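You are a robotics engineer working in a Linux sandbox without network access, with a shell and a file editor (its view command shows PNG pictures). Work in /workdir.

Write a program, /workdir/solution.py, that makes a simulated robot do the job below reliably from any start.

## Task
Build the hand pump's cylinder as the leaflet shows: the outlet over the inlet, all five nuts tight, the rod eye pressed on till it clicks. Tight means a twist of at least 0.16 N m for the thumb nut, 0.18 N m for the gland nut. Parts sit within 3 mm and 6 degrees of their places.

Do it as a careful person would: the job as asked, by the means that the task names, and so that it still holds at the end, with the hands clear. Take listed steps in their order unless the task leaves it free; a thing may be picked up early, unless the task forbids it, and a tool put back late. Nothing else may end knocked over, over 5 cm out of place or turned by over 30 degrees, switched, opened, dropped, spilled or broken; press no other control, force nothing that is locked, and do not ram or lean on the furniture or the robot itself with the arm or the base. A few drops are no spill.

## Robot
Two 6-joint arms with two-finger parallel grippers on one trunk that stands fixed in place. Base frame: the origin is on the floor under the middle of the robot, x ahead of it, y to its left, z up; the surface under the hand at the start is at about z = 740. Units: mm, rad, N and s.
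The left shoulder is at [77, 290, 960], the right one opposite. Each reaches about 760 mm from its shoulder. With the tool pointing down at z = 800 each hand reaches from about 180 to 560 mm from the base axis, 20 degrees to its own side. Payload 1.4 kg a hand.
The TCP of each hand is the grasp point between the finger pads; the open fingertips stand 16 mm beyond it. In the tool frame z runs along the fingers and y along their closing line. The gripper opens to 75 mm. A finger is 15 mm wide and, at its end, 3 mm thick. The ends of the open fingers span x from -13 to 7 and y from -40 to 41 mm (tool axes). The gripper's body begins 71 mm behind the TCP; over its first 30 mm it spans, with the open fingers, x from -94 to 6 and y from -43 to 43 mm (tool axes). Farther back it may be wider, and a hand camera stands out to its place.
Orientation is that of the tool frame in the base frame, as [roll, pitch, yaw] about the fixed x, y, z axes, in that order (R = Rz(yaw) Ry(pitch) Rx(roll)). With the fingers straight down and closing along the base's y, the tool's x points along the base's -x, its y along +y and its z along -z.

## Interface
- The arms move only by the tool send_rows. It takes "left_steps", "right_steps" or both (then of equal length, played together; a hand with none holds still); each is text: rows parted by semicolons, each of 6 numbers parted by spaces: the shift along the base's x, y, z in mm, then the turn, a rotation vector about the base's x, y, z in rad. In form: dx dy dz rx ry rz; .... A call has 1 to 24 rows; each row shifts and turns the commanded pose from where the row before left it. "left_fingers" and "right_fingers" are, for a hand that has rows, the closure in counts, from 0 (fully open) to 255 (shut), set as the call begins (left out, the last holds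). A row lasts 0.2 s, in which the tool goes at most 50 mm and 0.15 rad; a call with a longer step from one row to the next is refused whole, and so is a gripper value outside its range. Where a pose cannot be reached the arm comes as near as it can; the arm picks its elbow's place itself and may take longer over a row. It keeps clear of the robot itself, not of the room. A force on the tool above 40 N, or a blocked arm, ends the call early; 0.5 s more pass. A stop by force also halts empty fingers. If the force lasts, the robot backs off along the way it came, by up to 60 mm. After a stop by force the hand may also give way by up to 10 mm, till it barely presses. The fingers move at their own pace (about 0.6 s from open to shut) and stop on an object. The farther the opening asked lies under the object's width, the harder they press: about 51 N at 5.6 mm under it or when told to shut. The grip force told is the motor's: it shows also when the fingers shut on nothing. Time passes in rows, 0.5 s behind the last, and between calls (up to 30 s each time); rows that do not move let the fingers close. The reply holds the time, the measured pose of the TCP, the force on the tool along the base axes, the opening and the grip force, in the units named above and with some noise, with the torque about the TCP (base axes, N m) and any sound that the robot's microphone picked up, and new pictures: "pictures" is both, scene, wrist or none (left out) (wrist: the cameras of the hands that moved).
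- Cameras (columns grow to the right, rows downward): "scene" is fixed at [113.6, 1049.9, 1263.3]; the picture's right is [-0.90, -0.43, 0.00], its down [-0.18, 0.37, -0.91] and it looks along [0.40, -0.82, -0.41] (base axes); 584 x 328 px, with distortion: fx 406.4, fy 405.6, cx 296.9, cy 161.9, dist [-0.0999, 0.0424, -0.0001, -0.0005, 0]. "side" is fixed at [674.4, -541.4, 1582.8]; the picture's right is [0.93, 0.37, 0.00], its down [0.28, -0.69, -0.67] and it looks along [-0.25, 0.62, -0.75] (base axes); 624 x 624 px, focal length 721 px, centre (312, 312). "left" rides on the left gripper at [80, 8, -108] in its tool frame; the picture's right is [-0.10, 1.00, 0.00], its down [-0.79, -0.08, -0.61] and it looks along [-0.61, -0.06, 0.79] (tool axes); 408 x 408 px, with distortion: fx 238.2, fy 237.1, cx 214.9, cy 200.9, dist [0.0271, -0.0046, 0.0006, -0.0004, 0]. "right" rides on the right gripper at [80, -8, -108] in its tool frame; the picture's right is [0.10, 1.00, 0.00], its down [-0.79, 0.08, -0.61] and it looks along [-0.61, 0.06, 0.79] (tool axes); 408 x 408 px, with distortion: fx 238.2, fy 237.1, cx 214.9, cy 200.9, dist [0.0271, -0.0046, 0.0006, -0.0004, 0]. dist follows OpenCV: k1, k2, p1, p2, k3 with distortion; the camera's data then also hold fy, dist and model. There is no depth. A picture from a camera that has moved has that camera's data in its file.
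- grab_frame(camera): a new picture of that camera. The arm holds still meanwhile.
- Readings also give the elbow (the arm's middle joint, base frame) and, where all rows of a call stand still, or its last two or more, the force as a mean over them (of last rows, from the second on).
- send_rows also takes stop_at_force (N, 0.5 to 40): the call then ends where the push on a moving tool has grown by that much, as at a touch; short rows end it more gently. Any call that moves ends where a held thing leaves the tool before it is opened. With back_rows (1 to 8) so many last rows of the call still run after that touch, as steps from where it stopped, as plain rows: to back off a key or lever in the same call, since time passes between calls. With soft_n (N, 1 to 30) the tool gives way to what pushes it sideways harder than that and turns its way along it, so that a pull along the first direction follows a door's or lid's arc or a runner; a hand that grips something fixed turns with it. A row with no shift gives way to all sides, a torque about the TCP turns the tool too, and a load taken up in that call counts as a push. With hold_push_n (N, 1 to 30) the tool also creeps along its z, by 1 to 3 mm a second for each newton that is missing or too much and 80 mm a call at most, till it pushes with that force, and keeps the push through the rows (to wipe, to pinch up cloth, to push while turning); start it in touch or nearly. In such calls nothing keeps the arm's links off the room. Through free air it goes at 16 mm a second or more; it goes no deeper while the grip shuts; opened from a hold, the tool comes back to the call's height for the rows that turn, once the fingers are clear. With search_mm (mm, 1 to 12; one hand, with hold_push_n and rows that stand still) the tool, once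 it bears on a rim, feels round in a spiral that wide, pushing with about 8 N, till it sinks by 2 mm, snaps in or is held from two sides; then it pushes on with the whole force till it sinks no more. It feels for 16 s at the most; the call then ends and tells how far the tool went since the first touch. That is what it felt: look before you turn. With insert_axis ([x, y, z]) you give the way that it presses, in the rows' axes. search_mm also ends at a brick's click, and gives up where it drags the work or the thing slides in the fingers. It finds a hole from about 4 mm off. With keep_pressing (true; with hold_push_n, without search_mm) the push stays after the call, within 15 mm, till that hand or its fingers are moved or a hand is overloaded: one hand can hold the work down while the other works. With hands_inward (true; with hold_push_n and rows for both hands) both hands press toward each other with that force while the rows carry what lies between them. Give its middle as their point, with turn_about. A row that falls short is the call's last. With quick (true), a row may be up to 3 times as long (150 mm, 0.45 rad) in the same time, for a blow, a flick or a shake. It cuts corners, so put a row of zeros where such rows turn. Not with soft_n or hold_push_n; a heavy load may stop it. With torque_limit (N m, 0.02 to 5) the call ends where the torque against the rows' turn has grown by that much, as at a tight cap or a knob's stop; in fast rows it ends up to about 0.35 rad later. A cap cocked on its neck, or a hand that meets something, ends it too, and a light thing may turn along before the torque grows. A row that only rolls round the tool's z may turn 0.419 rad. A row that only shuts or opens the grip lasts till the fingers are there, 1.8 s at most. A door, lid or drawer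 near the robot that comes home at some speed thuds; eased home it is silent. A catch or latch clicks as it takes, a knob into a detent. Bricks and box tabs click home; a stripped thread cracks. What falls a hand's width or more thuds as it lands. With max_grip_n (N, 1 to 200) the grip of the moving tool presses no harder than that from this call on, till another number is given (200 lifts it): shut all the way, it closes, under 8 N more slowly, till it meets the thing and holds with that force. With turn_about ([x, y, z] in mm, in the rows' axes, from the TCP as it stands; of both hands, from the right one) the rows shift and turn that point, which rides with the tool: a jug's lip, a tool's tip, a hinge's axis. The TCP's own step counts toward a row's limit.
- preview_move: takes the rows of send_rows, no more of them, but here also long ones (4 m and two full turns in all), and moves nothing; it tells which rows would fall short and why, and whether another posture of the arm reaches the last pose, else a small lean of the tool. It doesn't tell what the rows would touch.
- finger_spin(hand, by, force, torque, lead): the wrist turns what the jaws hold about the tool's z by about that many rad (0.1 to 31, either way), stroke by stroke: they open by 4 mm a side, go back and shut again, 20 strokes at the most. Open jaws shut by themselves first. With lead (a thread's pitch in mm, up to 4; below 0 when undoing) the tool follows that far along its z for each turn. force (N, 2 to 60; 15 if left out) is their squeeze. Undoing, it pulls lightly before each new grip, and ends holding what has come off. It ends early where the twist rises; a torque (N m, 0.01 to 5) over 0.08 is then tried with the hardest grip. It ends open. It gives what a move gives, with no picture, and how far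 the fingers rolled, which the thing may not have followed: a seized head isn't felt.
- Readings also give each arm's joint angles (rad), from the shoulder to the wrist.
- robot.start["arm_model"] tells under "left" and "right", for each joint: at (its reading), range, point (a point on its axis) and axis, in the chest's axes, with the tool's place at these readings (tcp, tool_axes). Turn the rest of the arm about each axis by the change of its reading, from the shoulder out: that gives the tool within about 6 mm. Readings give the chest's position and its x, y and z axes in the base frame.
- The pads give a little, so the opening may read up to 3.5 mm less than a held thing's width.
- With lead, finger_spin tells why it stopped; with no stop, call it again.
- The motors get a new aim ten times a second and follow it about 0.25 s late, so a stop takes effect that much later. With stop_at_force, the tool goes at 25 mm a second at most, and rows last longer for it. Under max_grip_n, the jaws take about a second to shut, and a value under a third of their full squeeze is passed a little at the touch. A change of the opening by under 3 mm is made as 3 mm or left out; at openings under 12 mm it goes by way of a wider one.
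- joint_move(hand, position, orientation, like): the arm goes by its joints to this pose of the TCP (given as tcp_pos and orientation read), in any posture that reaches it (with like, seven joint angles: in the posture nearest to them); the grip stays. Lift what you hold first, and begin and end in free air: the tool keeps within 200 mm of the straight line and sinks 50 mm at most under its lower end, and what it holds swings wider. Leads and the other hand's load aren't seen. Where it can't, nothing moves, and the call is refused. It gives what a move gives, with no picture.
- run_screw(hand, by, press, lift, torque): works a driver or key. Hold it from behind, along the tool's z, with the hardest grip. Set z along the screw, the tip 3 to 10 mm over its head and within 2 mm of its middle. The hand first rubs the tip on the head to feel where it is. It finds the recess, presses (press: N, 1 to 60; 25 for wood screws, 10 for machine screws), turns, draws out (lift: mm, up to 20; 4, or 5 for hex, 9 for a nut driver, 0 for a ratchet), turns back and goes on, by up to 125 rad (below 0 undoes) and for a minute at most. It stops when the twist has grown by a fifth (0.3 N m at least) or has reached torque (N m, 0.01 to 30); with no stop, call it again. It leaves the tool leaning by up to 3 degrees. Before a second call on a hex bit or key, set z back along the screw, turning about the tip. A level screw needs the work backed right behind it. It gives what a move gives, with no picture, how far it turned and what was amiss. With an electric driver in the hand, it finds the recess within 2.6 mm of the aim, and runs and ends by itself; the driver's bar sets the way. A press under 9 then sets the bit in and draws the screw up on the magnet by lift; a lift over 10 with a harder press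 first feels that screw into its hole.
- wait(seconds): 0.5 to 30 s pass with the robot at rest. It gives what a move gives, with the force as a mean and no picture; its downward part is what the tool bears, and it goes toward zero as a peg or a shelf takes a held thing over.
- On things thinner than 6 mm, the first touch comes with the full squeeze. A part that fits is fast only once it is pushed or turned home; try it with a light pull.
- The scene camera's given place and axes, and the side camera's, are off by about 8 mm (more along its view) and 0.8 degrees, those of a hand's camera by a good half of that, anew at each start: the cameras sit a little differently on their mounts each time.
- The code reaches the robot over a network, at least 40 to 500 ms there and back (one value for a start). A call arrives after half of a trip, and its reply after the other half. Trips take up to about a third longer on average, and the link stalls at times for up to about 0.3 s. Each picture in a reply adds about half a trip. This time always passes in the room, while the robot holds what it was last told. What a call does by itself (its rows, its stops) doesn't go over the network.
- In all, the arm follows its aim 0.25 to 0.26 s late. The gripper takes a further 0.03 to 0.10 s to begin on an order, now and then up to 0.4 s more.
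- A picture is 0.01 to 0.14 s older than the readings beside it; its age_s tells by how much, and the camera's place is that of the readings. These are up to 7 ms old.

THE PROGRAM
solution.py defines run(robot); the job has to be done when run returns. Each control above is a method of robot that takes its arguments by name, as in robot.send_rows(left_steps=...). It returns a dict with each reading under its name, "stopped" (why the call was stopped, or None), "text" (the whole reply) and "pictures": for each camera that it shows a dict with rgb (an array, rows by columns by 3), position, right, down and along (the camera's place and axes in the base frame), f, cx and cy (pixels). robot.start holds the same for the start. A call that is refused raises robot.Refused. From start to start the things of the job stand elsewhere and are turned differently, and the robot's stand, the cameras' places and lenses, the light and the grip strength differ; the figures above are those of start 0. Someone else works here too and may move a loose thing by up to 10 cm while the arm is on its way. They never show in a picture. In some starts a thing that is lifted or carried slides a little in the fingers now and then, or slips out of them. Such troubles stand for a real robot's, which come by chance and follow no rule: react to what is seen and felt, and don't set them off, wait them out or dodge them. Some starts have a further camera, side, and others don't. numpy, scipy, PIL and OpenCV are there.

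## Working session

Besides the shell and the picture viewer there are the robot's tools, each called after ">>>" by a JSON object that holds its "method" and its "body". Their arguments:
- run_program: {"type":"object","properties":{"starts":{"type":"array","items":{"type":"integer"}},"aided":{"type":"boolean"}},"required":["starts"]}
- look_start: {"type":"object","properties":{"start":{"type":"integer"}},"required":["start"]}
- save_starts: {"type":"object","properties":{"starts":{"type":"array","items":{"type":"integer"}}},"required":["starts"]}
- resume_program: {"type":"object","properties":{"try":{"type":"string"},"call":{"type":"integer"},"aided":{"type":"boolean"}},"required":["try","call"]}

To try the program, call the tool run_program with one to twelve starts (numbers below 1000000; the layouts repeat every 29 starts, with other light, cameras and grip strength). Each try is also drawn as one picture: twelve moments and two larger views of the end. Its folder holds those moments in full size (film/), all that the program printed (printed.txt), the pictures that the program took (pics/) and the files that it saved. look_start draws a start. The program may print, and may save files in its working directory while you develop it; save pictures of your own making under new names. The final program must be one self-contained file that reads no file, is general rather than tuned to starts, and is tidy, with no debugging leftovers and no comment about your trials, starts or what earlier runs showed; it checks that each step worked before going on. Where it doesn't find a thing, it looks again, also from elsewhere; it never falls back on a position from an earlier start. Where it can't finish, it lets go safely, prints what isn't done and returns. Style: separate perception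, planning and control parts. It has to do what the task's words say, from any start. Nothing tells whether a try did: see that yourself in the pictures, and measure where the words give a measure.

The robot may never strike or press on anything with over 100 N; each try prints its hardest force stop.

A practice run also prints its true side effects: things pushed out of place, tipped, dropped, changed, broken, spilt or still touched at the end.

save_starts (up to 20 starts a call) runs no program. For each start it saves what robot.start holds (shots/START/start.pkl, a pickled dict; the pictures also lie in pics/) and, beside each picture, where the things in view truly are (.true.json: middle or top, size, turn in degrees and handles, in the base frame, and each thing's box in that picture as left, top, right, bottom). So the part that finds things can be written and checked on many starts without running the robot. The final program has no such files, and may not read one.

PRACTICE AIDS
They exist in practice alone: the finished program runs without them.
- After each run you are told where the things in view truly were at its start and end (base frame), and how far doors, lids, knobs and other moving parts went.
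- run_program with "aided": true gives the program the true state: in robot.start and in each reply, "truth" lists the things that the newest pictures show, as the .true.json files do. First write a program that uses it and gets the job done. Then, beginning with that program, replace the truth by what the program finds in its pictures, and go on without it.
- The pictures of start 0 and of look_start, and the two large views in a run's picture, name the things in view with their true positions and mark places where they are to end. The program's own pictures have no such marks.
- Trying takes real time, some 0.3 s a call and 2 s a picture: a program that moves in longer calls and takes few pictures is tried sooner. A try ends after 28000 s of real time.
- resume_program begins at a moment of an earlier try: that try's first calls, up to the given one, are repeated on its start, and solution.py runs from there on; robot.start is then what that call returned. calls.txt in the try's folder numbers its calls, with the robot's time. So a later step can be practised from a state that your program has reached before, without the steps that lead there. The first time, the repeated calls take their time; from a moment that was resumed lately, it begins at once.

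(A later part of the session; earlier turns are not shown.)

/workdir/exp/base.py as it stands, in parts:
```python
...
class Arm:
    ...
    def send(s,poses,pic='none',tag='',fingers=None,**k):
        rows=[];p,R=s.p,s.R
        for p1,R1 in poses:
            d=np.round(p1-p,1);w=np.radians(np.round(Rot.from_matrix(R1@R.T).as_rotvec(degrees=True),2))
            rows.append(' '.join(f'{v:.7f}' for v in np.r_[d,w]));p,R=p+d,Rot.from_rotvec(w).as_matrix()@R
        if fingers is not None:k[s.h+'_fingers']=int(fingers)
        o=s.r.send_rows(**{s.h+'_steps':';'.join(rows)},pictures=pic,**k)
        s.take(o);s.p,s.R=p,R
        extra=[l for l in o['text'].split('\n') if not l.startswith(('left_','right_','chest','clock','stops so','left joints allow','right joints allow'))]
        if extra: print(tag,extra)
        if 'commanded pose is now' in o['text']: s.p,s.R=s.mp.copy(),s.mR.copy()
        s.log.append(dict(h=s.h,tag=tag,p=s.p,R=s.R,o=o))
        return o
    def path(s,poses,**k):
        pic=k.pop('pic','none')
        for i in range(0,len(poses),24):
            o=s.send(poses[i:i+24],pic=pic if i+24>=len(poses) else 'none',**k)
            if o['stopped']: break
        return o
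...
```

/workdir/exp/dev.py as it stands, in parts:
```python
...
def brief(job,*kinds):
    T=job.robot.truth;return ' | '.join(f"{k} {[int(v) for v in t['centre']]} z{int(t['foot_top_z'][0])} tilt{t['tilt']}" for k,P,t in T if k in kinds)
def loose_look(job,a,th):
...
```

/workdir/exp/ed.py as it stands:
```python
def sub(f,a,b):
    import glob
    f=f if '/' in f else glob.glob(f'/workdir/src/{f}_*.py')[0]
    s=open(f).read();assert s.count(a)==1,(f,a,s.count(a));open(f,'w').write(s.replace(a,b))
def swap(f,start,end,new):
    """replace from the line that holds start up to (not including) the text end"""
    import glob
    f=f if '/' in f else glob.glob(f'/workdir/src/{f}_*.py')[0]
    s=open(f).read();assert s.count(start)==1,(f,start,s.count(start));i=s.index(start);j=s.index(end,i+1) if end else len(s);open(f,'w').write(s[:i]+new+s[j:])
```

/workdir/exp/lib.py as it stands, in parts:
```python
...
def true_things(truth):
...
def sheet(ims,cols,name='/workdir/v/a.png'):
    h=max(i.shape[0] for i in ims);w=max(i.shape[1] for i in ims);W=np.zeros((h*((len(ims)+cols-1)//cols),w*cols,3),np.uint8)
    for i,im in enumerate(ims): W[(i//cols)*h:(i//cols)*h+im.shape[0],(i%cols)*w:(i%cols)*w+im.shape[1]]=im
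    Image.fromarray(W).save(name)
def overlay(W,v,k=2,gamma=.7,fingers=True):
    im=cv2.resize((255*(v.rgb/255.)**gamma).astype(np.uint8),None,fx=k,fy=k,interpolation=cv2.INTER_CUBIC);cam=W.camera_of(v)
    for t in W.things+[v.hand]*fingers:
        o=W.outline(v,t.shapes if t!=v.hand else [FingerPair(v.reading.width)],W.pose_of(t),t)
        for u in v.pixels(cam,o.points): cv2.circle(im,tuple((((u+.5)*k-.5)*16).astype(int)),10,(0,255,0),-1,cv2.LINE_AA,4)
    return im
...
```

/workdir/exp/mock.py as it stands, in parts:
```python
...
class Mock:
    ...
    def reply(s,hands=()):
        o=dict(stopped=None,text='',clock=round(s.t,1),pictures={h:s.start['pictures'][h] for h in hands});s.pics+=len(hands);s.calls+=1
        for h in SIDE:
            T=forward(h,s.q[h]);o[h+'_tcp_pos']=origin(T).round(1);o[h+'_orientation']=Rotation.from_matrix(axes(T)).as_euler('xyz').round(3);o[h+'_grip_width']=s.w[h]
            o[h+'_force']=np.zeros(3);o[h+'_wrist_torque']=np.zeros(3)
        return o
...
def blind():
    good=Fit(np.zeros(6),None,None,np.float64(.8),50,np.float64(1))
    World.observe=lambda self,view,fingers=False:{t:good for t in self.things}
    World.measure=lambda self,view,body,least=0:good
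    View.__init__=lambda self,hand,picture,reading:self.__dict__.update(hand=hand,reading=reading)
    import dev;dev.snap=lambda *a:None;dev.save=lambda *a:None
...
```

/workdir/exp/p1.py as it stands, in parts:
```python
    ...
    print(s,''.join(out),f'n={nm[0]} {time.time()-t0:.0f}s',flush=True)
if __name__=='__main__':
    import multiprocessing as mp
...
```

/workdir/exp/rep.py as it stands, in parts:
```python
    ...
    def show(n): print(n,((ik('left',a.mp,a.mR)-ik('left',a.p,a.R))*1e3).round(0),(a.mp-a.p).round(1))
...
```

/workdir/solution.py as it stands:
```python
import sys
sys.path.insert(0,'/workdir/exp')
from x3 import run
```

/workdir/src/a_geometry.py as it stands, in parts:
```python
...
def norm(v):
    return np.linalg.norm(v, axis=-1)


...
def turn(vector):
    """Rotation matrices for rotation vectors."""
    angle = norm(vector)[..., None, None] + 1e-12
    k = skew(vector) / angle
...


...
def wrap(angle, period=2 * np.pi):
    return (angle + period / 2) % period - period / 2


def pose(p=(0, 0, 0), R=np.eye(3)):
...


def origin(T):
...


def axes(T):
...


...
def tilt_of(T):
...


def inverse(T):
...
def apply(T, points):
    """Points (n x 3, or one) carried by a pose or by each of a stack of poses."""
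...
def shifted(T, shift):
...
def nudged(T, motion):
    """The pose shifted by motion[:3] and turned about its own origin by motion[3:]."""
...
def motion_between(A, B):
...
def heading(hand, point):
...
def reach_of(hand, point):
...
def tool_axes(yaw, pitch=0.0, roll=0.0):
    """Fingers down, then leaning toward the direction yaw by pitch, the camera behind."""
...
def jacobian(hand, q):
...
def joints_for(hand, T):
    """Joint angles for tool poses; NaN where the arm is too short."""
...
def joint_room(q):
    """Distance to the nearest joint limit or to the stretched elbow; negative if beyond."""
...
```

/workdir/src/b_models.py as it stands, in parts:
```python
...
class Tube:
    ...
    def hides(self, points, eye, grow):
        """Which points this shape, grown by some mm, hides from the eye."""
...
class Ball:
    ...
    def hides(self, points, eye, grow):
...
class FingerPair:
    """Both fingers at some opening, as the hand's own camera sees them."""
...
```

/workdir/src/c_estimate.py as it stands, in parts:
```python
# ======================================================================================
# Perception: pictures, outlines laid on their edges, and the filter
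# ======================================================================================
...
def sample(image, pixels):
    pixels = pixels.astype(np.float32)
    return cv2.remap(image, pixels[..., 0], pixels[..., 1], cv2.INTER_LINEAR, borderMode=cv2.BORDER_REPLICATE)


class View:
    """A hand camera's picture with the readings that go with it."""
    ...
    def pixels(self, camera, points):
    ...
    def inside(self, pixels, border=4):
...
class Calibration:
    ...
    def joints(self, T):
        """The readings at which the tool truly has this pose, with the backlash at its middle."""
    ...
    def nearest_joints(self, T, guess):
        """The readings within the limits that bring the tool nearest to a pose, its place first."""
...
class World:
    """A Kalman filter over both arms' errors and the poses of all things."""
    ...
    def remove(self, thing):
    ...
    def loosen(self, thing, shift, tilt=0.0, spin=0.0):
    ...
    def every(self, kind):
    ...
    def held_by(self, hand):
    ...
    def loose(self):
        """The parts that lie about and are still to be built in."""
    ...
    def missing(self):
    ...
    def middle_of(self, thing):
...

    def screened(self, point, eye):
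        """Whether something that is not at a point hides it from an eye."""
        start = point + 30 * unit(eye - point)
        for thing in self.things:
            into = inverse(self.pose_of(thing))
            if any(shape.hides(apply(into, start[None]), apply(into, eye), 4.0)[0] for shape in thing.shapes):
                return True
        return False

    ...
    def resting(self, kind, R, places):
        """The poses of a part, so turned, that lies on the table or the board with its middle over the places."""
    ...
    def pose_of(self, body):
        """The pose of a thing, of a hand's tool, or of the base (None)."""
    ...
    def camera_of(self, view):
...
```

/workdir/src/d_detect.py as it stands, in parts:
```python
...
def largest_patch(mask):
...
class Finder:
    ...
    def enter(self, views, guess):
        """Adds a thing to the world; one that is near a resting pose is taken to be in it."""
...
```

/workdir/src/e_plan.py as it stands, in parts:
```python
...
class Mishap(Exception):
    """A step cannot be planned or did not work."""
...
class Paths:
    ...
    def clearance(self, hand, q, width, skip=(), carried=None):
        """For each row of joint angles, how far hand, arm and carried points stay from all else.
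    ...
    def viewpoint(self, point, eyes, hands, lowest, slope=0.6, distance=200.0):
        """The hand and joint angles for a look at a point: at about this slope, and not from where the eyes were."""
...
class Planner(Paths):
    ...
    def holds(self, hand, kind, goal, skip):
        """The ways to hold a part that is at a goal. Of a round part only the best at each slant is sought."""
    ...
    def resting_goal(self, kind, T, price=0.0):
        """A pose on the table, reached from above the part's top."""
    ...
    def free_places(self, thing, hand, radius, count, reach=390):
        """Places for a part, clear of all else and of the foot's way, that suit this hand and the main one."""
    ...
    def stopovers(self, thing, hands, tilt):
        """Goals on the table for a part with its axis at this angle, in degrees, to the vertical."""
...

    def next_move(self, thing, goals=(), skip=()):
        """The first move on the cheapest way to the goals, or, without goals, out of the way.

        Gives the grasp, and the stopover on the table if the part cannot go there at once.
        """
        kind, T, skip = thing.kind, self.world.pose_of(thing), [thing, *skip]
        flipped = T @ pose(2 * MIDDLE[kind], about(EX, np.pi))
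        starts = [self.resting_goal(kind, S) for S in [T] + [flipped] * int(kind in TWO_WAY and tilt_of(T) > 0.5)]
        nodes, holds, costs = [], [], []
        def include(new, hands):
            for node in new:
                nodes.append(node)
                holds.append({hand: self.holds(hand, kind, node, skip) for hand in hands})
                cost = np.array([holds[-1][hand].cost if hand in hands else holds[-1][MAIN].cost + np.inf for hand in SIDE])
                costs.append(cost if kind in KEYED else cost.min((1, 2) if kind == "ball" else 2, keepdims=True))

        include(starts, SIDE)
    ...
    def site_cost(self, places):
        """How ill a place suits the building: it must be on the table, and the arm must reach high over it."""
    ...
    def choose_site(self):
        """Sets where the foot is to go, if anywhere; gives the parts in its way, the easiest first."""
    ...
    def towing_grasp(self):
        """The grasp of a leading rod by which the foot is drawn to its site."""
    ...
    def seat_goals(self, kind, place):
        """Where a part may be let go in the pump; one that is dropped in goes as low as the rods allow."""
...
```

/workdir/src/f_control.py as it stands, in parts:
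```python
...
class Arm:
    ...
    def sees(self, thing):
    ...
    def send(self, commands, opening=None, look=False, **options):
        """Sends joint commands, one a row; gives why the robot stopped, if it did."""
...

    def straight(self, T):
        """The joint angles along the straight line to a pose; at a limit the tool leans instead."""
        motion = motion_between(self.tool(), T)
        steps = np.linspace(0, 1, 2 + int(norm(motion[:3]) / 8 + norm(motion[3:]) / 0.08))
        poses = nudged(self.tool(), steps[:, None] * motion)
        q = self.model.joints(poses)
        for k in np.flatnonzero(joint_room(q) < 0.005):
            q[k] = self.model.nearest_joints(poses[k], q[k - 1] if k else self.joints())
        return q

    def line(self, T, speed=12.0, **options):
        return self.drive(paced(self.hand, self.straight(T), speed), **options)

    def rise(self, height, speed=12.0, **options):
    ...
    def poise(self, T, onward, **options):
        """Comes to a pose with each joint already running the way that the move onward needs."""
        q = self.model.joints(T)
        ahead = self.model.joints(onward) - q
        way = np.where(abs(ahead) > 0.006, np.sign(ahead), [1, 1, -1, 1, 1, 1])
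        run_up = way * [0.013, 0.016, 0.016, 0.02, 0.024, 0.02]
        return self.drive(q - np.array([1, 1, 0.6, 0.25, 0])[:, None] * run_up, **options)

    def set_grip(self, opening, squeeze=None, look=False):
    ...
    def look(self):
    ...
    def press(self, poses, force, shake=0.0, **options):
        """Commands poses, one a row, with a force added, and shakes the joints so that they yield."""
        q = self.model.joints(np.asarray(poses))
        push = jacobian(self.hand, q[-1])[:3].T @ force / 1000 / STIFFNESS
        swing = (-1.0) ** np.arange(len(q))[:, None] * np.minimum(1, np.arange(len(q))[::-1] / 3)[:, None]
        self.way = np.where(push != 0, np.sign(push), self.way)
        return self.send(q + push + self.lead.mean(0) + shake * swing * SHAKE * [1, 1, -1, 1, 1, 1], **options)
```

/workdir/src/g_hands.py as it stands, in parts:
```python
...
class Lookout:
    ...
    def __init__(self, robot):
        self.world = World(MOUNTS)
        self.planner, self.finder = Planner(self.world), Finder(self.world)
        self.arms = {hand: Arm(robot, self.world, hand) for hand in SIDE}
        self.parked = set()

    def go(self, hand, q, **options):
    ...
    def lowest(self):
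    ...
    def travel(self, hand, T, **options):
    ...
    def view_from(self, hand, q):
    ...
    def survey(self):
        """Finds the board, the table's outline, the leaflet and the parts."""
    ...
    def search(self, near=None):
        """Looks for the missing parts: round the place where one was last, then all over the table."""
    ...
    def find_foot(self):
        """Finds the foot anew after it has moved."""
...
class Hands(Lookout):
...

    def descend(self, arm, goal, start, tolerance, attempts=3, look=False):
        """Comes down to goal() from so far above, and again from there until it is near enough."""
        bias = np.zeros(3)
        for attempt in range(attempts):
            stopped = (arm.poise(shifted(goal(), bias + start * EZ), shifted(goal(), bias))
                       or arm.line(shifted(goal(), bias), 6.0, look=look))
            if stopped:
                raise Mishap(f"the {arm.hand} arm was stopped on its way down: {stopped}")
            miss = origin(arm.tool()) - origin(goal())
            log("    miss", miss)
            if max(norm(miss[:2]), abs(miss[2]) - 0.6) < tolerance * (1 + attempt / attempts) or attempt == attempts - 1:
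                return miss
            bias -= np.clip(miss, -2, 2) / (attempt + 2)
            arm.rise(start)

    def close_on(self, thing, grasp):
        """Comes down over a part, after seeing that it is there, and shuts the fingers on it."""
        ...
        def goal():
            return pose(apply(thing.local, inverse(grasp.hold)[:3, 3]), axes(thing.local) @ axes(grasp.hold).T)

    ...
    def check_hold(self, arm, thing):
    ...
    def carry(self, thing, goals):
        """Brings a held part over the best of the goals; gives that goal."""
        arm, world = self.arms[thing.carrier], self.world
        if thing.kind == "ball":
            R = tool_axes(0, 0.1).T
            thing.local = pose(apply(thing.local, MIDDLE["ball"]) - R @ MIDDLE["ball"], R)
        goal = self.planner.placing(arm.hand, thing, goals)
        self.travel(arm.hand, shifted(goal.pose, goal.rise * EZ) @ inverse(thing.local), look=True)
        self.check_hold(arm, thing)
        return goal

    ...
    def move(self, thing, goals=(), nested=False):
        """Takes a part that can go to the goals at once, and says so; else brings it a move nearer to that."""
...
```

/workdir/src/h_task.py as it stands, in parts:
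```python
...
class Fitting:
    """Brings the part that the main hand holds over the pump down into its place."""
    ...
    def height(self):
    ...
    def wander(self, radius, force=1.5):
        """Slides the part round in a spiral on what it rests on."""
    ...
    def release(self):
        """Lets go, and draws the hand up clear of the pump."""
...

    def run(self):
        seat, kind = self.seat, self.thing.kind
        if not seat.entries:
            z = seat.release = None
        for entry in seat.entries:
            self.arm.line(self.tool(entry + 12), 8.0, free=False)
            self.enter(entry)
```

```bash
cd /workdir && python3 - <<'EOF'
import sys;sys.path.insert(0,'/workdir/exp')
from ed import *
sub('e','''                costs.append(cost if kind in KEYED else cost.min((1, 2) if kind == "ball" else 2, keepdims=True))
''','''                if kind == "ball" and new is goals:
                    cost[:] = cost.min((1, 2), keepdims=True)
                costs.append(cost if kind in KEYED else cost.min(2, keepdims=True))
''')
swap('g','        arm, world = self.arms[thing.carrier], self.world\n        if thing.kind == "ball"','        goal = self.planner.placing','        arm = self.arms[thing.carrier]\n')
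sub('g','        self.parked = set()\n','        self.parked, self.last_seen = set(), None\n')
sub('g','attempts=3, look=False):','attempts=3, look=False, slack=0.6):')
sub('g','abs(miss[2]) - 0.6)','abs(miss[2]) - slack)')
sub('g','return pose(apply(thing.local, inverse(grasp.hold)[:3, 3]), axes(thing.local) @ axes(grasp.hold).T)','return thing.local @ inverse(grasp.hold)')
sub('c','    def screened(self','''    def shows(self, view, point):
        """Whether a point lies well within a view, with neither the hand nor a thing before it."""
        camera, into = self.camera_of(view), inverse(self.arms[view.hand].tool(*view.reading[:2]))
        hidden = FingerPair(view.reading.width).hides(apply(into, point[None]), apply(into, origin(camera)), 10.0)[0]
        return view.inside(view.pixels(camera, point), 35) and not hidden and not self.screened(point, origin(camera))

    def screened(self''')
swap('f','    def straight(self','    def line(self','''    def reachable(self, poses):
        """The joint angles for a row of poses; at a joint's limit the tool leans instead."""
        q = self.model.joints(np.asarray(poses))
        for k in np.flatnonzero(joint_room(q) < 0.005):
            q[k] = self.model.nearest_joints(poses[k], q[k - 1] if k else self.joints())
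        return q

    def straight(self, T):
        motion = motion_between(self.tool(), T)
        steps = np.linspace(0, 1, 2 + int(norm(motion[:3]) / 8 + norm(motion[3:]) / 0.08))
        return self.reachable(nudged(self.tool(), steps[:, None] * motion))

''')
sub('f','''        q = self.model.joints(T)
        ahead = self.model.joints(onward) - q
''','''        q, ahead = self.reachable([T, onward])
        ahead = ahead - q
''')
sub('f','''        q = self.model.joints(np.asarray(poses))
        push =''','''        q = self.reachable(poses)
        push =''')
swap('h','    def run(self):','',r'''    def lower(self, z, tolerance, attempts):
        """Comes down to a height without touching anything, well centred."""
        self.arm.line(self.tool(z + 16), 8.0, look=True)
        self.hands.descend(self.arm, lambda: self.tool(z), 16, tolerance, attempts, look=True, slack=2.0)
        self.hands.check_hold(self.arm, self.thing)

    def seat_barrel(self):
        """The barrel takes its seal down over the foot's boss."""
        for _ in range(4):
            self.lower(BOSS_TOP + 8, 0.8, 4)
            if self.push(self.seat.release):
                return
            self.wander(2.5, 6.0)
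            if self.push(self.seat.release):
                return
        raise Mishap("the barrel does not go down")

    def insert(self):
        seat, kind = self.seat, self.thing.kind
        if kind in DROPPED:
            self.lower(self.place[2, 3], 0.7 if kind == "ball" else 0.35, 8)
        elif kind == "barrel":
            self.seat_barrel()
        else:
            for entry in seat.entries:
                self.arm.line(self.tool(entry + 12), 8.0, free=False)
                self.enter(entry)
            if not self.push(seat.release) and not (kind in ("gland seal", "buffer") and self.height() < 190):
                raise Mishap(f"the {kind} does not go down")

    def run(self):
        try:
            self.insert()
        except Mishap:
            self.arm.rise(max(5.0, TABLE + self.seat.above + origin(inverse(self.thing.local))[2] - self.arm.tool()[2, 3]),
                          8.0, free=False)
            raise
        self.release()


class Spanner:
    """Turns a nut that sits on its thread with the main hand's fingers, stroke by stroke."""

    def __init__(self, hands, nut):
        self.hands, self.world, self.arm, self.nut = hands, hands.world, hands.arms[MAIN], nut
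        self.grip, self.opening = GRIPS[nut.kind], GRIPS[nut.kind].width + 9
        yaws, best = heading(MAIN, self.world.middle_of(nut)) + np.radians(np.arange(-130, 131, 5.0)), (0,)
        for self.pitch in np.radians([0, 10, 20]):
            q = hands.planner.joints(MAIN, self.tool(yaws))
            able = joint_room(q) > 0.04
            able[able] = hands.planner.clearance(MAIN, q[able], self.opening, [nut]) > 3
            stretch = yaws[largest_patch(able)]
            if len(stretch) > best[0] + 3:
                best = len(stretch), self.pitch, stretch[-1], stretch[0]
        if best[0] < 8:
            raise Mishap(f"no room to turn the {nut.kind}")
        _, self.pitch, self.first, self.last = best
        log("  spanner", self.pitch, self.first - self.last)

    def tool(self, yaw, rise=0.0):
        point = apply(self.world.pose_of(self.nut), self.grip.point) + np.asarray(rise)[..., None] * EZ
        return pose(point, tool_axes(yaw, self.pitch)) @ pose([0.5, 0, self.grip.depth - 17])

    def yaw(self):
        closing = self.arm.tool()[:3, 1]
        middle = (self.first + self.last) / 2
        return middle + wrap(np.arctan2(closing[1], closing[0]) - np.pi / 2 - middle)

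    def swing(self, to, step, opening, lead=0.0, force=0.0, **options):
        """Sets the fingers, then rolls the hand round the nut; it sinks by the lead for each turn."""
        arm, start = self.arm, self.yaw()
        turned = (to - start) * np.r_[np.linspace(0, 1, 2 + int(abs(to - start) / step))[1:], 1]
        commands = arm.led(arm.reachable(self.tool(start + turned, lead * turned / (2 * np.pi))))[0]
        commands -= force * jacobian(MAIN, commands[-1])[2] / 1000 / STIFFNESS
        return arm.send(np.vstack([joints_for(MAIN, arm.aim), commands]), opening, quick=step > 0.14, **options)

    def __enter__(self):
        self.hands.travel(MAIN, self.tool(self.first, 45), opening=self.opening, look=True)
        self.hands.descend(self.arm, lambda: self.tool(self.first), 25, 1.0)
        return self

    def __exit__(self, *error):
        self.arm.set_grip(self.opening)
        self.world.loosen(self.world.the("foot"), [0.5, 0.5, 0], 0, 0.02)
        self.arm.rise(45, 8.0, look=True, free=False)

    def run_down(self, seated):
        """Spins the nut with a light grip until it is about at its seat and sinks no further."""
        heights = []
        for stroke in range(26):
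            started = stroke > 1 and heights[-1] < heights[0] - 0.8
            self.world.loosen(self.nut, [0, 0, 0.6])
            self.swing(self.last, 0.4, 0, 1.0, 0 if started else 2.5 + stroke / 3, look=True,
                       max_grip_n=12 if self.nut.kind == "thumb nut" else 22)
            heights.append(self.nut.local[2, 3])
            log("    stroke", heights[-1], self.arm.width, self.arm.lag[5] * 1e3, self.arm.reply[MAIN + "_force"])
            if not self.hands.holds(self.arm, self.nut.kind):
                raise Mishap(f"the {self.nut.kind} is not between the fingers")
            if stroke > 2 and heights[-1] < seated + 2 and heights[-1] > heights[-3] - 0.7:
                return
            self.swing(self.first, 0.4, self.opening)
        raise Mishap(f"the {self.nut.kind} does not run down")

    def tighten(self, twist):
        """Turns with the hardest grip until the nut has twice withstood the twist, with some to spare."""
        arm, held = self.arm, 0
        for _ in range(16):
            arm.set_grip(0, 200)
            start = self.yaw()  #DBG
            stopped = self.swing(max(self.last, self.yaw() - 1.6), 0.08, None, 1.0, 10.0, torque_limit=twist + 0.07)
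            slipping = 0 if stopped else (abs(arm.lag[5]) - abs(arm.lead[:, 5]).mean()) * STIFFNESS[5]
            log("    tighten", start - self.yaw(), slipping, stopped)
            held = held + 1 if "torque" in (stopped or "") or slipping > twist + 0.02 else 0
            if held == 2:
                return
            self.world.loosen(self.world.the("foot"), [0.3, 0.3, 0], 0, 0.02)
            self.swing(self.first, 0.4, self.opening, look=True)
        raise Mishap(f"the {self.nut.kind} does not get tight")


# ======================================================================================
# The task
# ======================================================================================

TWIST = {"thumb nut": 0.16, "gland nut": 0.18}  # N m
NUT_SEATS = {"thumb nut": 156.5, "gland nut": 164.5}


class Builder(Hands):
    """Follows the leaflet, step by step; a step that goes wrong is tried again after a fresh look."""

    def __init__(self, robot):
        super().__init__(robot)
        self.fitted, self.site_limit = {}, 3.0

    def empty_hands(self):
        for hand, arm in self.arms.items():
            for thing in self.world.held_by(hand):
                self.check_hold(arm, thing)
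                self.put(thing, self.planner.refuges(thing, hand))

    def tidy(self):
        """Puts down what is still held, and finds again what is no longer where it was."""
        world = self.world
        self.empty_hands()
        if not world.every("foot"):
            self.search()
        if not world.every("foot"):
            raise Mishap("the foot was not found")
        if world.the("foot").misses > 1:
            self.find_foot()
        for thing in world.loose():
            if thing.misses > 1:
                log("  gone", thing.kind)
                self.last_seen = world.middle_of(thing)
                world.remove(thing)
        if self.last_seen is not None:
            near, self.last_seen = self.last_seen, None
            self.search(near)

    def attempt(self, step, *arguments):
        for _ in range(9):
            try:
                self.tidy()
                self.place_foot()
                return step(*arguments)
            except Mishap as mishap:
                print(f"{mishap}.")
        raise Mishap("a step failed too often")

    def place_foot(self):
        """Draws the foot to where the main hand reaches over it, after clearing its way."""
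        planner, foot, arm = self.planner, self.world.the("foot"), self.arms[MAIN]
        for _ in range(12):
            if planner.site_cost(origin(foot.local)) <= self.site_limit:
                return
            in_the_way = planner.choose_site()
            log("site", planner.site, [thing.kind for thing in in_the_way])
            if in_the_way:
                self.move(in_the_way[0])
            elif planner.site is None:
                self.site_limit = planner.site_cost(origin(foot.local)) + 8
            else:
                grasp = planner.towing_grasp()
                self.close_on(foot, grasp)
                start, way = arm.tool(), (planner.site - origin(foot.local)) * [1, 1, 0]
                for shift, speed in ((3 * EZ, 3.0), (way + 3 * EZ, 7.0)):
                    arm.line(shifted(start, shift), speed, free=False, force=-3.0)
                    log("  tow", motion_between(shifted(start, shift), arm.tool()), arm.reply[MAIN + "_force"], arm.width)
                arm.press([shifted(start, way)] * 7, np.zeros(3), 1.0)
                foot.local = shifted(foot.local, (origin(arm.tool()) - origin(start)) * [1, 1, 0])
                self.world.loosen(foot, [8, 8, 0], 0, 0.2)
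                self.site_limit, planner.site = planner.site_cost(planner.site) + 8, None
                arm.set_grip(grasp.opening)
                arm.rise(grasp.rise + 15, 8.0, free=False)
                self.find_foot()

    def fetch(self, kind, place):
        """Gets a part of this kind into the main hand, held so that it can go to its place."""
        world = self.world
        for _ in range(8):
            if not any(thing.kind == kind for thing in world.loose()):
                self.search()
            things = [thing for thing in world.loose() if thing.kind == kind]
            if not things:
                raise Mishap(f"no {kind} was found")
            thing = min(things, key=lambda thing: reach_of(MAIN, origin(thing.local)) + 200 * tilt_of(thing.local))
            if self.move(thing, self.planner.seat_goals(kind, place)):
                return thing
        raise Mishap(f"the {kind} could not be brought to the pump")

    def sits(self, thing):
        """Whether the hand's camera shows a part in its place, at once or from other sides."""
        arm, eyes, point = self.arms[MAIN], [], self.world.middle_of(thing)
        while not arm.sees(thing) and len(eyes) < 3:
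            eyes.append(origin(self.world.camera_of(arm.view)))
            self.view_from(*self.planner.viewpoint(point, eyes, [MAIN], self.lowest()))
            fit = arm.fits.get(thing)  #DBG
            log("  sits", fit and (fit.quality.round(2), fit.surprise.round(1), fit.count), origin(thing.local))
        return arm.sees(thing)

    def install(self, kind, number=None):
        world, place = self.world, np.zeros(3) if number is None else ROD_PLACES[number]
        thing = self.fetch(kind, place)
        if kind == "ball":
            R = tool_axes(0, 0.1).T
            thing.local = pose(apply(thing.local, MIDDLE[kind]) - R @ MIDDLE[kind], R)
        into_foot = inverse(world.the("foot").local)
        goal = self.carry(thing, self.planner.seat_goals(kind, place))
        Fitting(self, thing, into_foot @ goal.pose).run()
        if not self.sits(thing):
            print(f"The {kind} could not be seen in its place.")
        self.fitted[kind, number] = thing

    def run_down(self, kind, number=None):
        with Spanner(self, self.fitted[kind, number]) as spanner:
            spanner.run_down(NUT_SEATS[kind])

    def tighten(self, kind, number=None):
        with Spanner(self, self.fitted[kind, number]) as spanner:
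            spanner.tighten(TWIST[kind])

    def steps(self):
        """The leaflet's steps: what each does, the method that does it, and its arguments."""
        crosswise = (0, 2, 1, 3)
        steps = [("fit", self.install, (kind,)) for kind in ("ball", "barrel seal", "barrel", "piston", "disc", "head")]
        for number in crosswise:
            steps += [("fit", self.install, ("thumb nut", number)), ("run down", self.run_down, ("thumb nut", number))]
        steps += [("tighten", self.tighten, ("thumb nut", number)) for number in crosswise]
        steps += [("fit", self.install, ("gland seal",)), ("fit", self.install, ("gland nut",)),
                  ("run down", self.run_down, ("gland nut",)), ("tighten", self.tighten, ("gland nut",))]
        return steps + [("fit", self.install, (kind,)) for kind in ("buffer", "eye")]

    def withdraw(self):
        """Leaves the hands empty and clear of the work."""
        for action, arguments in [(self.empty_hands, ())] + [(self.park, (hand,)) for hand in SIDE]:
            try:
                action(*arguments)
            except Mishap as mishap:
                print(f"{mishap}.")


def run(robot):
    builder = Builder(robot)
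    steps = builder.steps()
    try:
        builder.survey()
        while steps:
            builder.attempt(steps[0][1], *steps[0][2])
            steps.pop(0)
    except (Mishap, robot.Refused) as problem:
        print(f"Stopped: {problem}.")
    builder.withdraw()
    print("Not done: " + ", ".join(f"{verb} {arguments[0]}" for verb, _, arguments in steps) if steps else "The cylinder is built.")
''')
sub('e','    def next_move(self','''    def refuges(self, thing, hand):
        """Goals for putting a held part down: as it can rest, or else as it is turned now."""
        R = axes(self.world.pose_of(thing))
        return [goal for tilt in RESTS.get(thing.kind, (0,)) for goal in self.stopovers(thing, [hand], tilt)] + [
            self.resting_goal(thing.kind, self.world.resting(thing.kind, R, place), 20.0)
            for place in self.free_places(thing, hand, norm(thing.surface - MIDDLE[thing.kind]).max(), 3)]

    def next_move(self''')
EOF
cat > exp/full.py <<'EOF'
"""runs the builder with logging and checkpoints; RESUME=(path) to go on from one"""
from lib import *
import lib,traceback,resource
cv2.setNumThreads(1)
class Spy:
    def __init__(s,robot): s.r=robot;s.start=robot.start;s.n=0;s.Refused=robot.Refused;s.truth=[];s.clock=0;s.pics=0
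    def __getattr__(s,name):
        f=getattr(s.r,name)
        def call(**k):
            o=f(**k);s.n+=1;s.clock=o.get('clock',s.clock);s.pics+=len(o.get('pictures') or {})
            if o.get('truth'): s.truth=true_things(o['truth'])
            extra=[l for l in o['text'].split('\n') if l and not l.startswith(('left_','right_','chest','clock','stops so','left joints allow','right joints allow','truth'))]
            if extra: lib.log(f'[{s.n}]',' | '.join(extra)[:200])
            if os.path.exists('/workdir/STOP') or os.path.exists('STOP'): raise KeyboardInterrupt
            return o
        return call
SPY=[None];LOG=[None]
def log(*a):
    t=' '.join(str(np.round(x,2) if isinstance(x,(float,np.ndarray,np.floating)) else x) for x in a).replace('np.float64','').replace('np.float32','')
    LOG[0].write(f'{SPY[0].n:4d} {t}\n');LOG[0].flush()
def say(*a):
    log('!!',*a);print(f'[{SPY[0].n}]',*a)
lib.log=log;lib.print=say
def save(job,k):
    keep={}
    for h,a in job.arms.items():
        keep[h]=a.robot,a.reply,a.view._maps;a.robot=None;a.reply={k:v for k,v in a.reply.items() if k!='pictures'};a.view._maps=None
    room=job.world.table_room;job.world.table_room=np.float16(room);sm={h:a.view.smooth for h,a in job.arms.items()}
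    for a in job.arms.values(): a.view.smooth=None
    pickle.dump((SPY[0].n,k,job),open(f'ck_{SPY[0].n}.pkl','wb'));job.world.table_room=room
    for h,a in job.arms.items(): a.robot,a.reply,a.view._maps=keep[h];a.view.smooth=sm[h]
def load(path):
    n,k,job=pickle.load(open(path,'rb'));job.world.table_room=np.float64(job.world.table_room)
    for a in job.arms.values(): a.view.smooth=cv2.GaussianBlur(a.view.rgb.astype(np.float32),(0,0),.6)
    for t in job.world.things: t.shapes,t.surface=SHAPES[t.kind],SURFACE[t.kind]
    return n,k,job
_take=Arm.take
def take(self,reply):
    _take(self,reply)
    if self.hand in (reply.get('pictures') or {}):
        W=self.world;p={k:v for k,v in reply['pictures'][self.hand].items() if k!='rgb'}
        pickle.dump((SPY[0].n,self.hand,p,tuple(self.view.reading),{h:a.values.copy() for h,a in W.arms.items()},[(t.kind,W.pose_of(t),t.carrier if isinstance(t.carrier,str) else None,self.fits.get(t) and self.fits[t][3:]) for t in W.things],[t for _,_,t in SPY[0].truth]),open('views.pkl','ab'))
Arm.take=take
def truly(job,kind,p):
    T=[(norm(origin(P)[:2]-p[:2]),t) for k,P,t in SPY[0].truth if k==kind]
    if not T: return ''
    t=min(T,key=lambda x:x[0])[1];return f"z{t['foot_top_z'][0]-740:.0f}"+(f" tilt{t['tilt']}" if t['tilt']>1 and kind!='ball' else '')
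def go(robot,resume=None,last=99,hook=None):
    spy=SPY[0]=Spy(robot);LOG[0]=open('log.txt','w');out=[];t0=time.time()
    try:
        if resume:
            spy.n,k,job=load(resume)
            for a in job.arms.values(): a.robot=spy
        else:
            job=Builder(spy);k=0;job.survey();out.append(f'survey@{spy.n} missing {job.world.missing()}')
            for t in job.world.things: log('have',t.kind,job.world.middle_of(t),int(np.degrees(tilt_of(t.local))),t.score)
            save(job,0)
        if hook: return hook(job)
        steps=job.steps()
        while k<min(last,len(steps)):
            verb,f,a=steps[k];log('=====',k,verb,a,spy.clock);job.attempt(f,*a);k+=1;save(job,k);th=job.fitted[(a+(None,))[:2]]
            out.append(f"{verb[0] if verb!='fit' else a[0]}@{spy.n} {truly(job,a[0],origin(job.world.pose_of(th)))}".strip())
        job.withdraw();out.append('END')
    except Mishap as e: say('Stopped',e);job.withdraw()
    except BaseException: log(traceback.format_exc());print(traceback.format_exc()[-700:])
    finally: print(', '.join(out),f't={spy.clock} pics={spy.pics} real={time.time()-t0:.0f} cpu={time.process_time():.0f} mem={resource.getrusage(0).ru_maxrss//1000}')
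EOF
cat > shim.sh <<'EOF'
#!/bin/sh
# usage: shim.sh module "args"
printf "import sys\nsys.path.insert(0,'/workdir/exp')\nfrom $1 import *\ndef run(robot):\n    go(robot,$2)\n" > /workdir/solution.py
EOF
./shim.sh full "last=2"; python3 -c "import solution"; python3 -m pyflakes --version; cat src/*.py > /tmp/all.py; python3 -m pyflakes /tmp/all.py; df -h /workdir | tail -1
```

```text
/dev/vda        252G  2.3G   79G   3% /
python3.13: No module named pyflakes
python3.13: No module named pyflakes
```

```bash
cd /workdir && cat > exp/chk.py <<'EOF'
import ast,glob,builtins,symtable,re
src=''.join(open(f).read() for f in sorted(glob.glob('/workdir/src/*.py')));top=symtable.symtable(src,'x','exec')
names={s.get_name() for s in top.get_symbols() if s.is_assigned() or s.is_imported()}|set(dir(builtins))
def walk(t):
    for s in t.get_symbols():
        if s.is_global() and s.is_referenced() and s.get_name() not in names: print('undefined',s.get_name(),'in',t.get_name())
        if t.get_type()=='function' and s.is_local() and not s.is_referenced() and s.get_name()[0] not in '_.' and s.get_name()!='self' and not any(s.get_name() in [x.get_name() for x in c.get_symbols()] for c in t.get_children()): print('unused local',s.get_name(),'in',t.get_name())
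    for c in t.get_children(): walk(c)
walk(top);tree=ast.parse(src)
for n in ast.walk(tree):
    if isinstance(n,(ast.FunctionDef,ast.ClassDef)) and not n.name.startswith('__') and len(re.findall(r'\b'+n.name+r'\b',src))<2: print('unused',n.name)
for s in top.get_symbols():
    if len(re.findall(r'\b'+s.get_name()+r'\b',src))<2 and s.get_name() not in dir(builtins): print('unused global',s.get_name())
defs={n.name for n in ast.walk(tree) if isinstance(n,ast.FunctionDef)}|{n.attr for n in ast.walk(tree) if isinstance(n,ast.Attribute) and isinstance(n.ctx,ast.Store)}|{n.id for n in ast.walk(tree) if isinstance(n,ast.Name) and n.id.isupper()}
for n in ast.walk(tree):
    if isinstance(n,ast.Attribute) and ast.unparse(n.value).split('.')[-1] in('self','world','arm','planner','finder','hands','view','sight') and n.attr not in defs: print('no attribute',ast.unparse(n))
print(len(src.splitlines()),'lines; long',sum(len(l)>120 for l in src.splitlines() if 'log(' not in l))
EOF
python3 exp/chk.py
```

```text
unused local step in surface
unused local ys in hand_spheres
unused local half in hand_spheres
unused local eye in edges
unused local here in flow
unused local gx in edge_maps
unused local gy in edge_maps
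unused local view in bare_outline
unused local spacing in bare_outline
unused local mounts in __init__
unused local kind in every
unused local hand in held_by
unused local eye in observe
unused local hull in wood_rim
unused local inner in wood_rim
unused local shapes in scan
unused local step in attitudes
unused local spins in attitudes
unused local sought in sights
unused local things in sights
unused local front in map_table
unused local first in map_table
unused local last in map_table
unused local shapes in settled
unused local points in link_spheres
unused local t in link_spheres
unused local local in obstacle_distance
unused local cost in viewpoint
unused local turns in stopovers
unused local radius in stopovers
unused local R in refuges
unused local place in seat_goals
unused local foot in seat_goals
unused local robot in __init__
unused local world in views_of
unused local error in __exit__
unused yaw_of
unused global yaw_of
2495 lines; long 15
```

>>> {"method": "run_program", "body": {"starts": [0], "aided": true}}

```text
start 0: the program ran to its end; ended at 586 s after 148 calls; force stops 0; side effects: none; picture: runs/030_start0/film.png
truly, at the start (base frame, mm): valve ball middle [638.0, 112.0, 749.0], turned -70.0 degrees; barrel seal middle [531.0, -42.0, 762.0], turned 0.0 degrees; clear barrel middle [494.0, 402.0, 797.0], turned -146.0 degrees; pump piston middle [616.0, 47.0, 821.0], turned -174.0 degrees; valve disc middle [532.0, -127.0, 762.0], turned 0.0 degrees; cylinder head middle [338.0, 382.0, 757.0], turned 146.0 degrees; gland seal middle [471.0, -27.0, 762.0], turned 0.0 degrees; rubber buffer middle [706.0, -151.0, 745.0], turned 75.0 degrees; thumb nut middle [353.0, -60.0, 747.0], turned -4.0 degrees; thumb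 nut middle [345.0, -239.0, 747.0], turned -176.0 degrees; thumb nut middle [482.0, -219.0, 759.0], turned 160.0 degrees; thumb nut middle [357.0, 100.0, 747.0], turned -175.0 degrees; gland nut middle [415.0, -265.0, 748.0], turned 58.0 degrees; rod eye middle [401.0, -175.0, 761.0], turned 140.0 degrees; cylinder foot middle [494.0, 121.0, 824.0], turned -90.0 degrees; parts board middle [472.0, -112.0, 752.0], turned -90.0 degrees
truly, at the end (base frame, mm): valve ball middle [400.0, 192.0, 772.0], turned -97.0 degrees; barrel seal middle [402.0, 191.0, 779.0], turned 80.0 degrees; clear barrel middle [494.0, 402.0, 797.0], turned -146.0 degrees; pump piston middle [616.0, 47.0, 821.0], turned -174.0 degrees; valve disc middle [532.0, -127.0, 762.0], turned 0.0 degrees; cylinder head middle [338.0, 382.0, 757.0], turned 146.0 degrees; gland seal middle [471.0, -27.0, 762.0], turned 0.0 degrees; rubber buffer middle [706.0, -151.0, 745.0], turned 75.0 degrees; thumb nut middle [353.0, -60.0, 747.0], turned -4.0 degrees; thumb nut middle [345.0, -239.0, 747.0], turned -176.0 degrees; thumb nut middle [482.0, -219.0, 759.0], turned 160.0 degrees; thumb nut middle [357.0, 100.0, 747.0], turned -175.0 degrees; gland nut middle [415.0, -265.0, 748.0], turned 58.0 degrees; rod eye middle [400.0, -176.0, 761.0], turned -130.0 degrees; cylinder foot middle [401.0, 179.0, 824.0], turned -91.0 degrees; parts board middle [472.0, -112.0, 752.0], turned -90.0 degrees
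[120] The ball could not be seen in its place.
survey@90 missing ['thumb nut'], ball@120 z17, barrel seal@147 z30 tilt14, END t=585.8 pics=94 real=499 cpu=123 mem=369
```

```bash
cd /workdir && sed -i '/unused local/d' exp/chk.py; cut -c1-170 runs/030_start0/log.txt; ls runs/030_start0/pics | sed -n '1,4p;$p'
```

```text
  24   large foot 0 0.48 [490.  134.  739.5]
  27     fits [(0.75), (0.75)]
  27   large head 0 0.51 [346. 378. 735.]
  30     fits [(0.83), (0.84)]
  30   large piston 0 0.53 [614.  48. 740.]
  32     fits [(0.81), (0.86)]
  32   large barrel 0 0.29 [490. 404. 740.]
  34     fits [(0.36), (0.41)]
  36   spot [352. 100. 752.] [('thumb nut', (0.69), 0), ('thumb nut', (0.34), 85), ('thumb nut', (0.34), 174)]
  38   spot [348. -60. 752.] [('thumb nut', (0.65), 0), ('thumb nut', (0.46), 178), ('thumb nut', (0.35), 74)]
  41   spot [ 398. -178.  752.] [('eye', (0.57), 86), ('eye', (0.53), 84), ('eye', (0.51), 84)]
  43   spot [ 528. -196.  752.] [('gland nut', (0.01), 98), (None, 0.0, False), ('thumb nut', (-0.03), 94)]
  44   spot [ 414. -270.  752.] [('gland nut', (0.64), 1), ('gland nut', (0.49), 178), ('gland nut', (0.38), 89)]
  45   spot [ 518. -130.  752.] [('disc', (0.74), 0), (None, 0.0, False)]
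  47   spot [468. -28. 752.] [('gland seal', (0.77), 1), ('gland nut', (0.3), 168), ('gland nut', (0.2), 88)]
  47   spot [532. -60. 752.] [('barrel seal', (0.85), 0), ('gland nut', (0.17), 2), ('gland nut', (0.17), 93)]
  47   spot [ 478. -210.  752.] [('thumb nut', (0.68), 0), ('thumb nut', (0.64), 0), ('thumb nut', (0.43), 176)]
  48   spot [ 444. -118.  752.] [('thumb nut', (0.02), 12), ('thumb nut', (0.01), 91), ('thumb nut', (0.0), 171)]
  48   spot [448. -68. 752.] [('gland nut', (0.09), 80), ('thumb nut', (0.06), 94), ('gland nut', (0.03), 15)]
  51   spot [ 698. -142.  752.] [('buffer', (0.81), 0), ('buffer', (0.37), 75), ('gland nut', (0.19), 91)]
  54   spot [638. 118. 752.] [('ball', (0.46), 0), ('gland nut', (0.24), 4), ('gland nut', (0.22), 175)]
  56   spot [426. 136. 752.] [('buffer', (0.25), 70), ('gland nut', (0.22), 168), ('gland nut', (0.21), 81)]
  58   spot [472.  68. 752.] [('gland nut', (0.29), 85), ('gland nut', (0.26), 4), ('gland nut', (0.25), 174)]
  60   spot [508.  70. 752.] [('gland nut', (0.2), 2), ('gland nut', (0.19), 83), ('gland nut', (0.19), 173)]
  62   spot [416. -44. 752.] [(None, 0.0, False), ('gland nut', (-0.12), 93), ('gland nut', (-0.12), 5)]
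  64    moved foot [ 1.82  0.39  0.02 -0.    0.    0.02] 0.46 2.92 0.86
  66   spot [628.  80. 752.] [('gland nut', (0.37), 90), ('ball', (0.22), 0), ('gland nut', (0.19), 10)]
  66   spot [388.  -6. 752.] [('gland nut', (0.23), 88), ('ball', (0.11), 0), ('gland nut', (0.04), 5)]
  68   spot [ 360. -166.  752.] [('gland nut', (0.29), 77), ('gland nut', (0.18), 61), ('gland nut', (0.14), 12)]
  68   spot [384. -64. 752.] [('gland nut', (0.26), 76), ('gland nut', (0.21), 103), ('gland nut', (0.19), 92)]
  71   spot [426. 170. 752.] [('gland nut', (0.23), 90), ('gland nut', (0.09), 4), ('gland nut', (0.09), 167)]
  74   spot [570.  36. 752.] [('gland nut', (0.11), 6), ('gland nut', (0.07), 17), ('gland nut', (0.05), 86)]
  74   spot [614.   8. 752.] [('gland nut', (0.25), 96), ('gland nut', (0.25), 10), ('gland nut', (0.24), 171)]
  78   spot [564. 110. 752.] [('gland nut', (0.36), 89), ('gland nut', (0.13), 25), ('ball', (0.1), 0)]
  80   spot [406.  16. 752.] [('gland nut', (0.49), 56), ('gland nut', (0.42), 57), ('gland nut', (0.27), 122)]
  82   spot [ 576. -190.  752.] [('gland nut', (0.4), 61), ('gland nut', (0.36), 113), ('gland nut', (0.12), 87)]
  86   spot [560. 172. 752.] [('gland nut', (0.32), 89), ('gland nut', (0.11), 1), ('gland nut', (0.08), 177)]
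  90   spot [ 814. -430.  752.] [('ball', (0.0), 0), ('gland nut', (0.0), 2), (None, 0.0, False)]
  90   spot [522. 196. 752.] [('gland nut', (0.24), 90), ('ball', (0.14), 0), ('gland nut', (0.13), 11)]
  90 have board [ 469.63 -111.15  745.6 ] 0 1.0
  90 have foot [490.6  134.39 823.  ] 0 0.48
  90 have head [345.44 376.42 754.08] 0 0.51
  90 have piston [612.61  48.34 821.9 ] 0 0.53
  90 have barrel [490.75 403.29 796.81] 0 0.29
  90 have thumb nut [353.17 100.44 746.58] 0 0.69
  90 have thumb nut [349.85 -59.56 746.82] 0 0.65
  90 have eye [ 397.77 -174.72  761.24] 88 0.57
  90 have gland nut [ 412.07 -264.7   748.57] 0 0.64
  90 have disc [ 529.49 -126.15  762.27] 0 0.74
  90 have gland seal [467.9  -25.99 762.24] 0 0.77
  90 have barrel seal [527.73 -41.19 762.2 ] 0 0.85
  90 have thumb nut [ 479.26 -218.02  759.11] 0 0.68
  90 have buffer [ 703.51 -149.51  744.97] 0 0.81
  90 have ball [633.91 113.37 749.26] 0 0.46
  90 ===== 0 fit ('ball',) 414.9
  90 site [370. 204. 740.] []
  92   hover foot ((0.73), (2.5), 455)
  94     miss [-2.66 -0.54 -2.01]
  97     miss [ 1.54 -0.55  2.37]
  98   width 5.4
  99   tow [ 0.07  0.34 -2.56 -0.    0.    0.  ] [-3.4, 1.5, -4.2] 5.4
 100   tow [22.07 -9.88 -1.38 -0.04 -0.07 -0.01] [6.6, -3.5, -7.5] 5.4
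 105   foot 0.48 [ 0.4  -0.12  0.51  0.    0.    0.01]
 105 move ball left [ 4.9  30.    0.29] from [633.96 113.34 740.05] 0 to None
 106   hover ball ((0.59), (8.7), 24)
 108     miss [-1.46 -0.62  1.41]
 109   width 17.6
 110   held ((0.79), (7.6), 20) [-1.85 -0.03 -0.78 -0.    0.    0.  ] 17.6
 114     miss [ 0.2  -0.31  0.74]
 116   released None [ 0.  0. 25.]
 117   sits None [ 0.  0. 25.]
 118   sits None [ 0.  0. 25.]
 120   sits None [ 0.  0. 25.]
 120 !! The ball could not be seen in its place.
 120 ===== 1 fit ('barrel seal',) 508.4
 120 move barrel seal right [ 5.8  20.    0.14] from [527.74 -41.18 760.2 ] 0 to [418. -72. 752.]
 122   hover barrel seal ((0.87), (0.2), 168)
 124     miss [-0.21 -0.61  1.92]
 125   width 5.1
 126   held ((0.31), (6.5), 183) [0. 0. 0. 0. 0. 0.] 5.1
 129   put [-0.08 -0.27  2.64  0.    0.   -0.  ]
 131 move barrel seal left [ 3.76 10.    0.36] from [419.75 -69.59 752.07] 0 to None
 133   hover barrel seal ((0.9), (3.9), 153)
 135     miss [0.62 0.16 1.2 ]
 137   width 5.4
 138   held ((0.76), (2.2), 147) [-0.83  0.35 -0.    0.    0.   -0.  ] 5.4
 142     miss [-0.11  1.62  0.5 ]
 145     miss [ 0.16  0.07 -1.32]
 147   released ((0.46), (5.6), 101) [ 0.19  0.4  43.73]
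000_left.json
000_left.png
000_right.json
000_right.png
185_left.png
```

```bash
cd /workdir && cat > exp/show.py <<'EOF'
"""show.py run call[:kind[:half]] ... : overlays of logged views"""
from lib import *
import lib
lib.log=lambda *a:None
def records(run):
    d=glob.glob(f'/workdir/runs/{run}*')[0] if not os.path.isdir(f'/workdir/runs/{run}') else f'/workdir/runs/{run}';R=[];f=open(d+'/views.pkl','rb')
    while True:
        try: R.append(pickle.load(f))
        except Exception: break
    out=[]
    for h in SIDE:
        P=sorted(glob.glob(d+f'/pics/*_{h}.png'),key=lambda p:int(os.path.basename(p).split('_')[0]));Q=[r for r in R if r[1]==h]
        out+=[r+(p,) for r,p in zip(Q[::-1],P[::-1])]
    return sorted(out,key=lambda r:r[0])
def view_of(r): return View(r[1],dict(r[2],rgb=np.array(Image.open(r[-1]).convert('RGB'))),Reading(*r[3]))
def world_of(r):
    W=World(MOUNTS);v=view_of(r)
    for h in SIDE: W.readings[h]=v.reading;W.arms[h].values=r[4][h].copy();W.arms[h].last_joints=v.reading.joints
    W.covariance*=.001
    for k,T,c,f in r[5]:
        t=W.add(k,T,.5,.005,.005);t.fit=f
        if c==r[1]: W.place(t,inverse(W.pose_of(c))@T,.5,.01,.01,c)
    return W,v
if __name__=='__main__':
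    R=records(sys.argv[1]);ims=[]
    for a in sys.argv[2:]:
        raw=a.endswith('r') and a[-2] in ':0123456789';a=(a[:-1] if raw else a).split(':');r=min(R,key=lambda r:abs(r[0]-int(a[0])));W,v=world_of(r)
        if raw: things=W.things
        if len(a)>1 and a[1]:
            half=int(a[2]) if len(a)>2 and a[2] else 50;k=max(1,200//half);cam=W.camera_of(v)
            th=min(W.every(a[1].replace('_',' ')),key=lambda t:norm(W.middle_of(t)-origin(W.pose_of(v.hand))));u=np.clip(v.pixels(cam,W.middle_of(th)).astype(int),half,408-half)
            if raw: W.things=[]
            im=overlay(W,v,k,fingers=not raw)[(u[1]-half)*k:(u[1]+half)*k,(u[0]-half)*k:(u[0]+half)*k].copy()
        else:
            if raw: W.things=[]
            im=overlay(W,v,1,fingers=not raw)
        cv2.putText(im,str(r[0]),(3,14),0,.5,(255,255,0));ims.append(im)
    sheet(ims,min(4,len(ims)))
EOF
python3 exp/show.py 030 126:barrel_seal:100 116:ball:25r 118:ball:25r 106:foot:50r 147:barrel_seal:40 41:eye:25 40:eye:25r 41:eye:25r
```

```text
Traceback (most recent call last):
  File "/workdir/exp/show.py", line 31, in <module>
    th=min(W.every(a[1].replace('_',' ')),key=lambda t:norm(W.middle_of(t)-origin(W.pose_of(v.hand))));u=np.clip(v.pixels(cam,W.middle_of(th)).astype(int),half,408-half)
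ValueError: min() iterable argument is empty
```

```bash
cd /workdir && python3 - <<'EOF'
import sys;sys.path.insert(0,'/workdir/exp')
from ed import *
sub('/workdir/exp/show.py',"        if raw: things=W.things\n","        if len(a)>1 and a[1] and not W.every(a[1].replace('_',' ')): W,v=world_of(r[:5]+(next(x for x in R if x[0]>r[0] and a[1].replace('_',' ') in [t[0] for t in x[5]])[5],)+r[6:])\n")
EOF
python3 exp/show.py 030 126:barrel_seal:100 116:ball:25r 118:ball:25r 103:foot:50r 147:barrel_seal:40 41:eye:25 40:eye:25r 41:eye:25r
```

```text
(no output)
```

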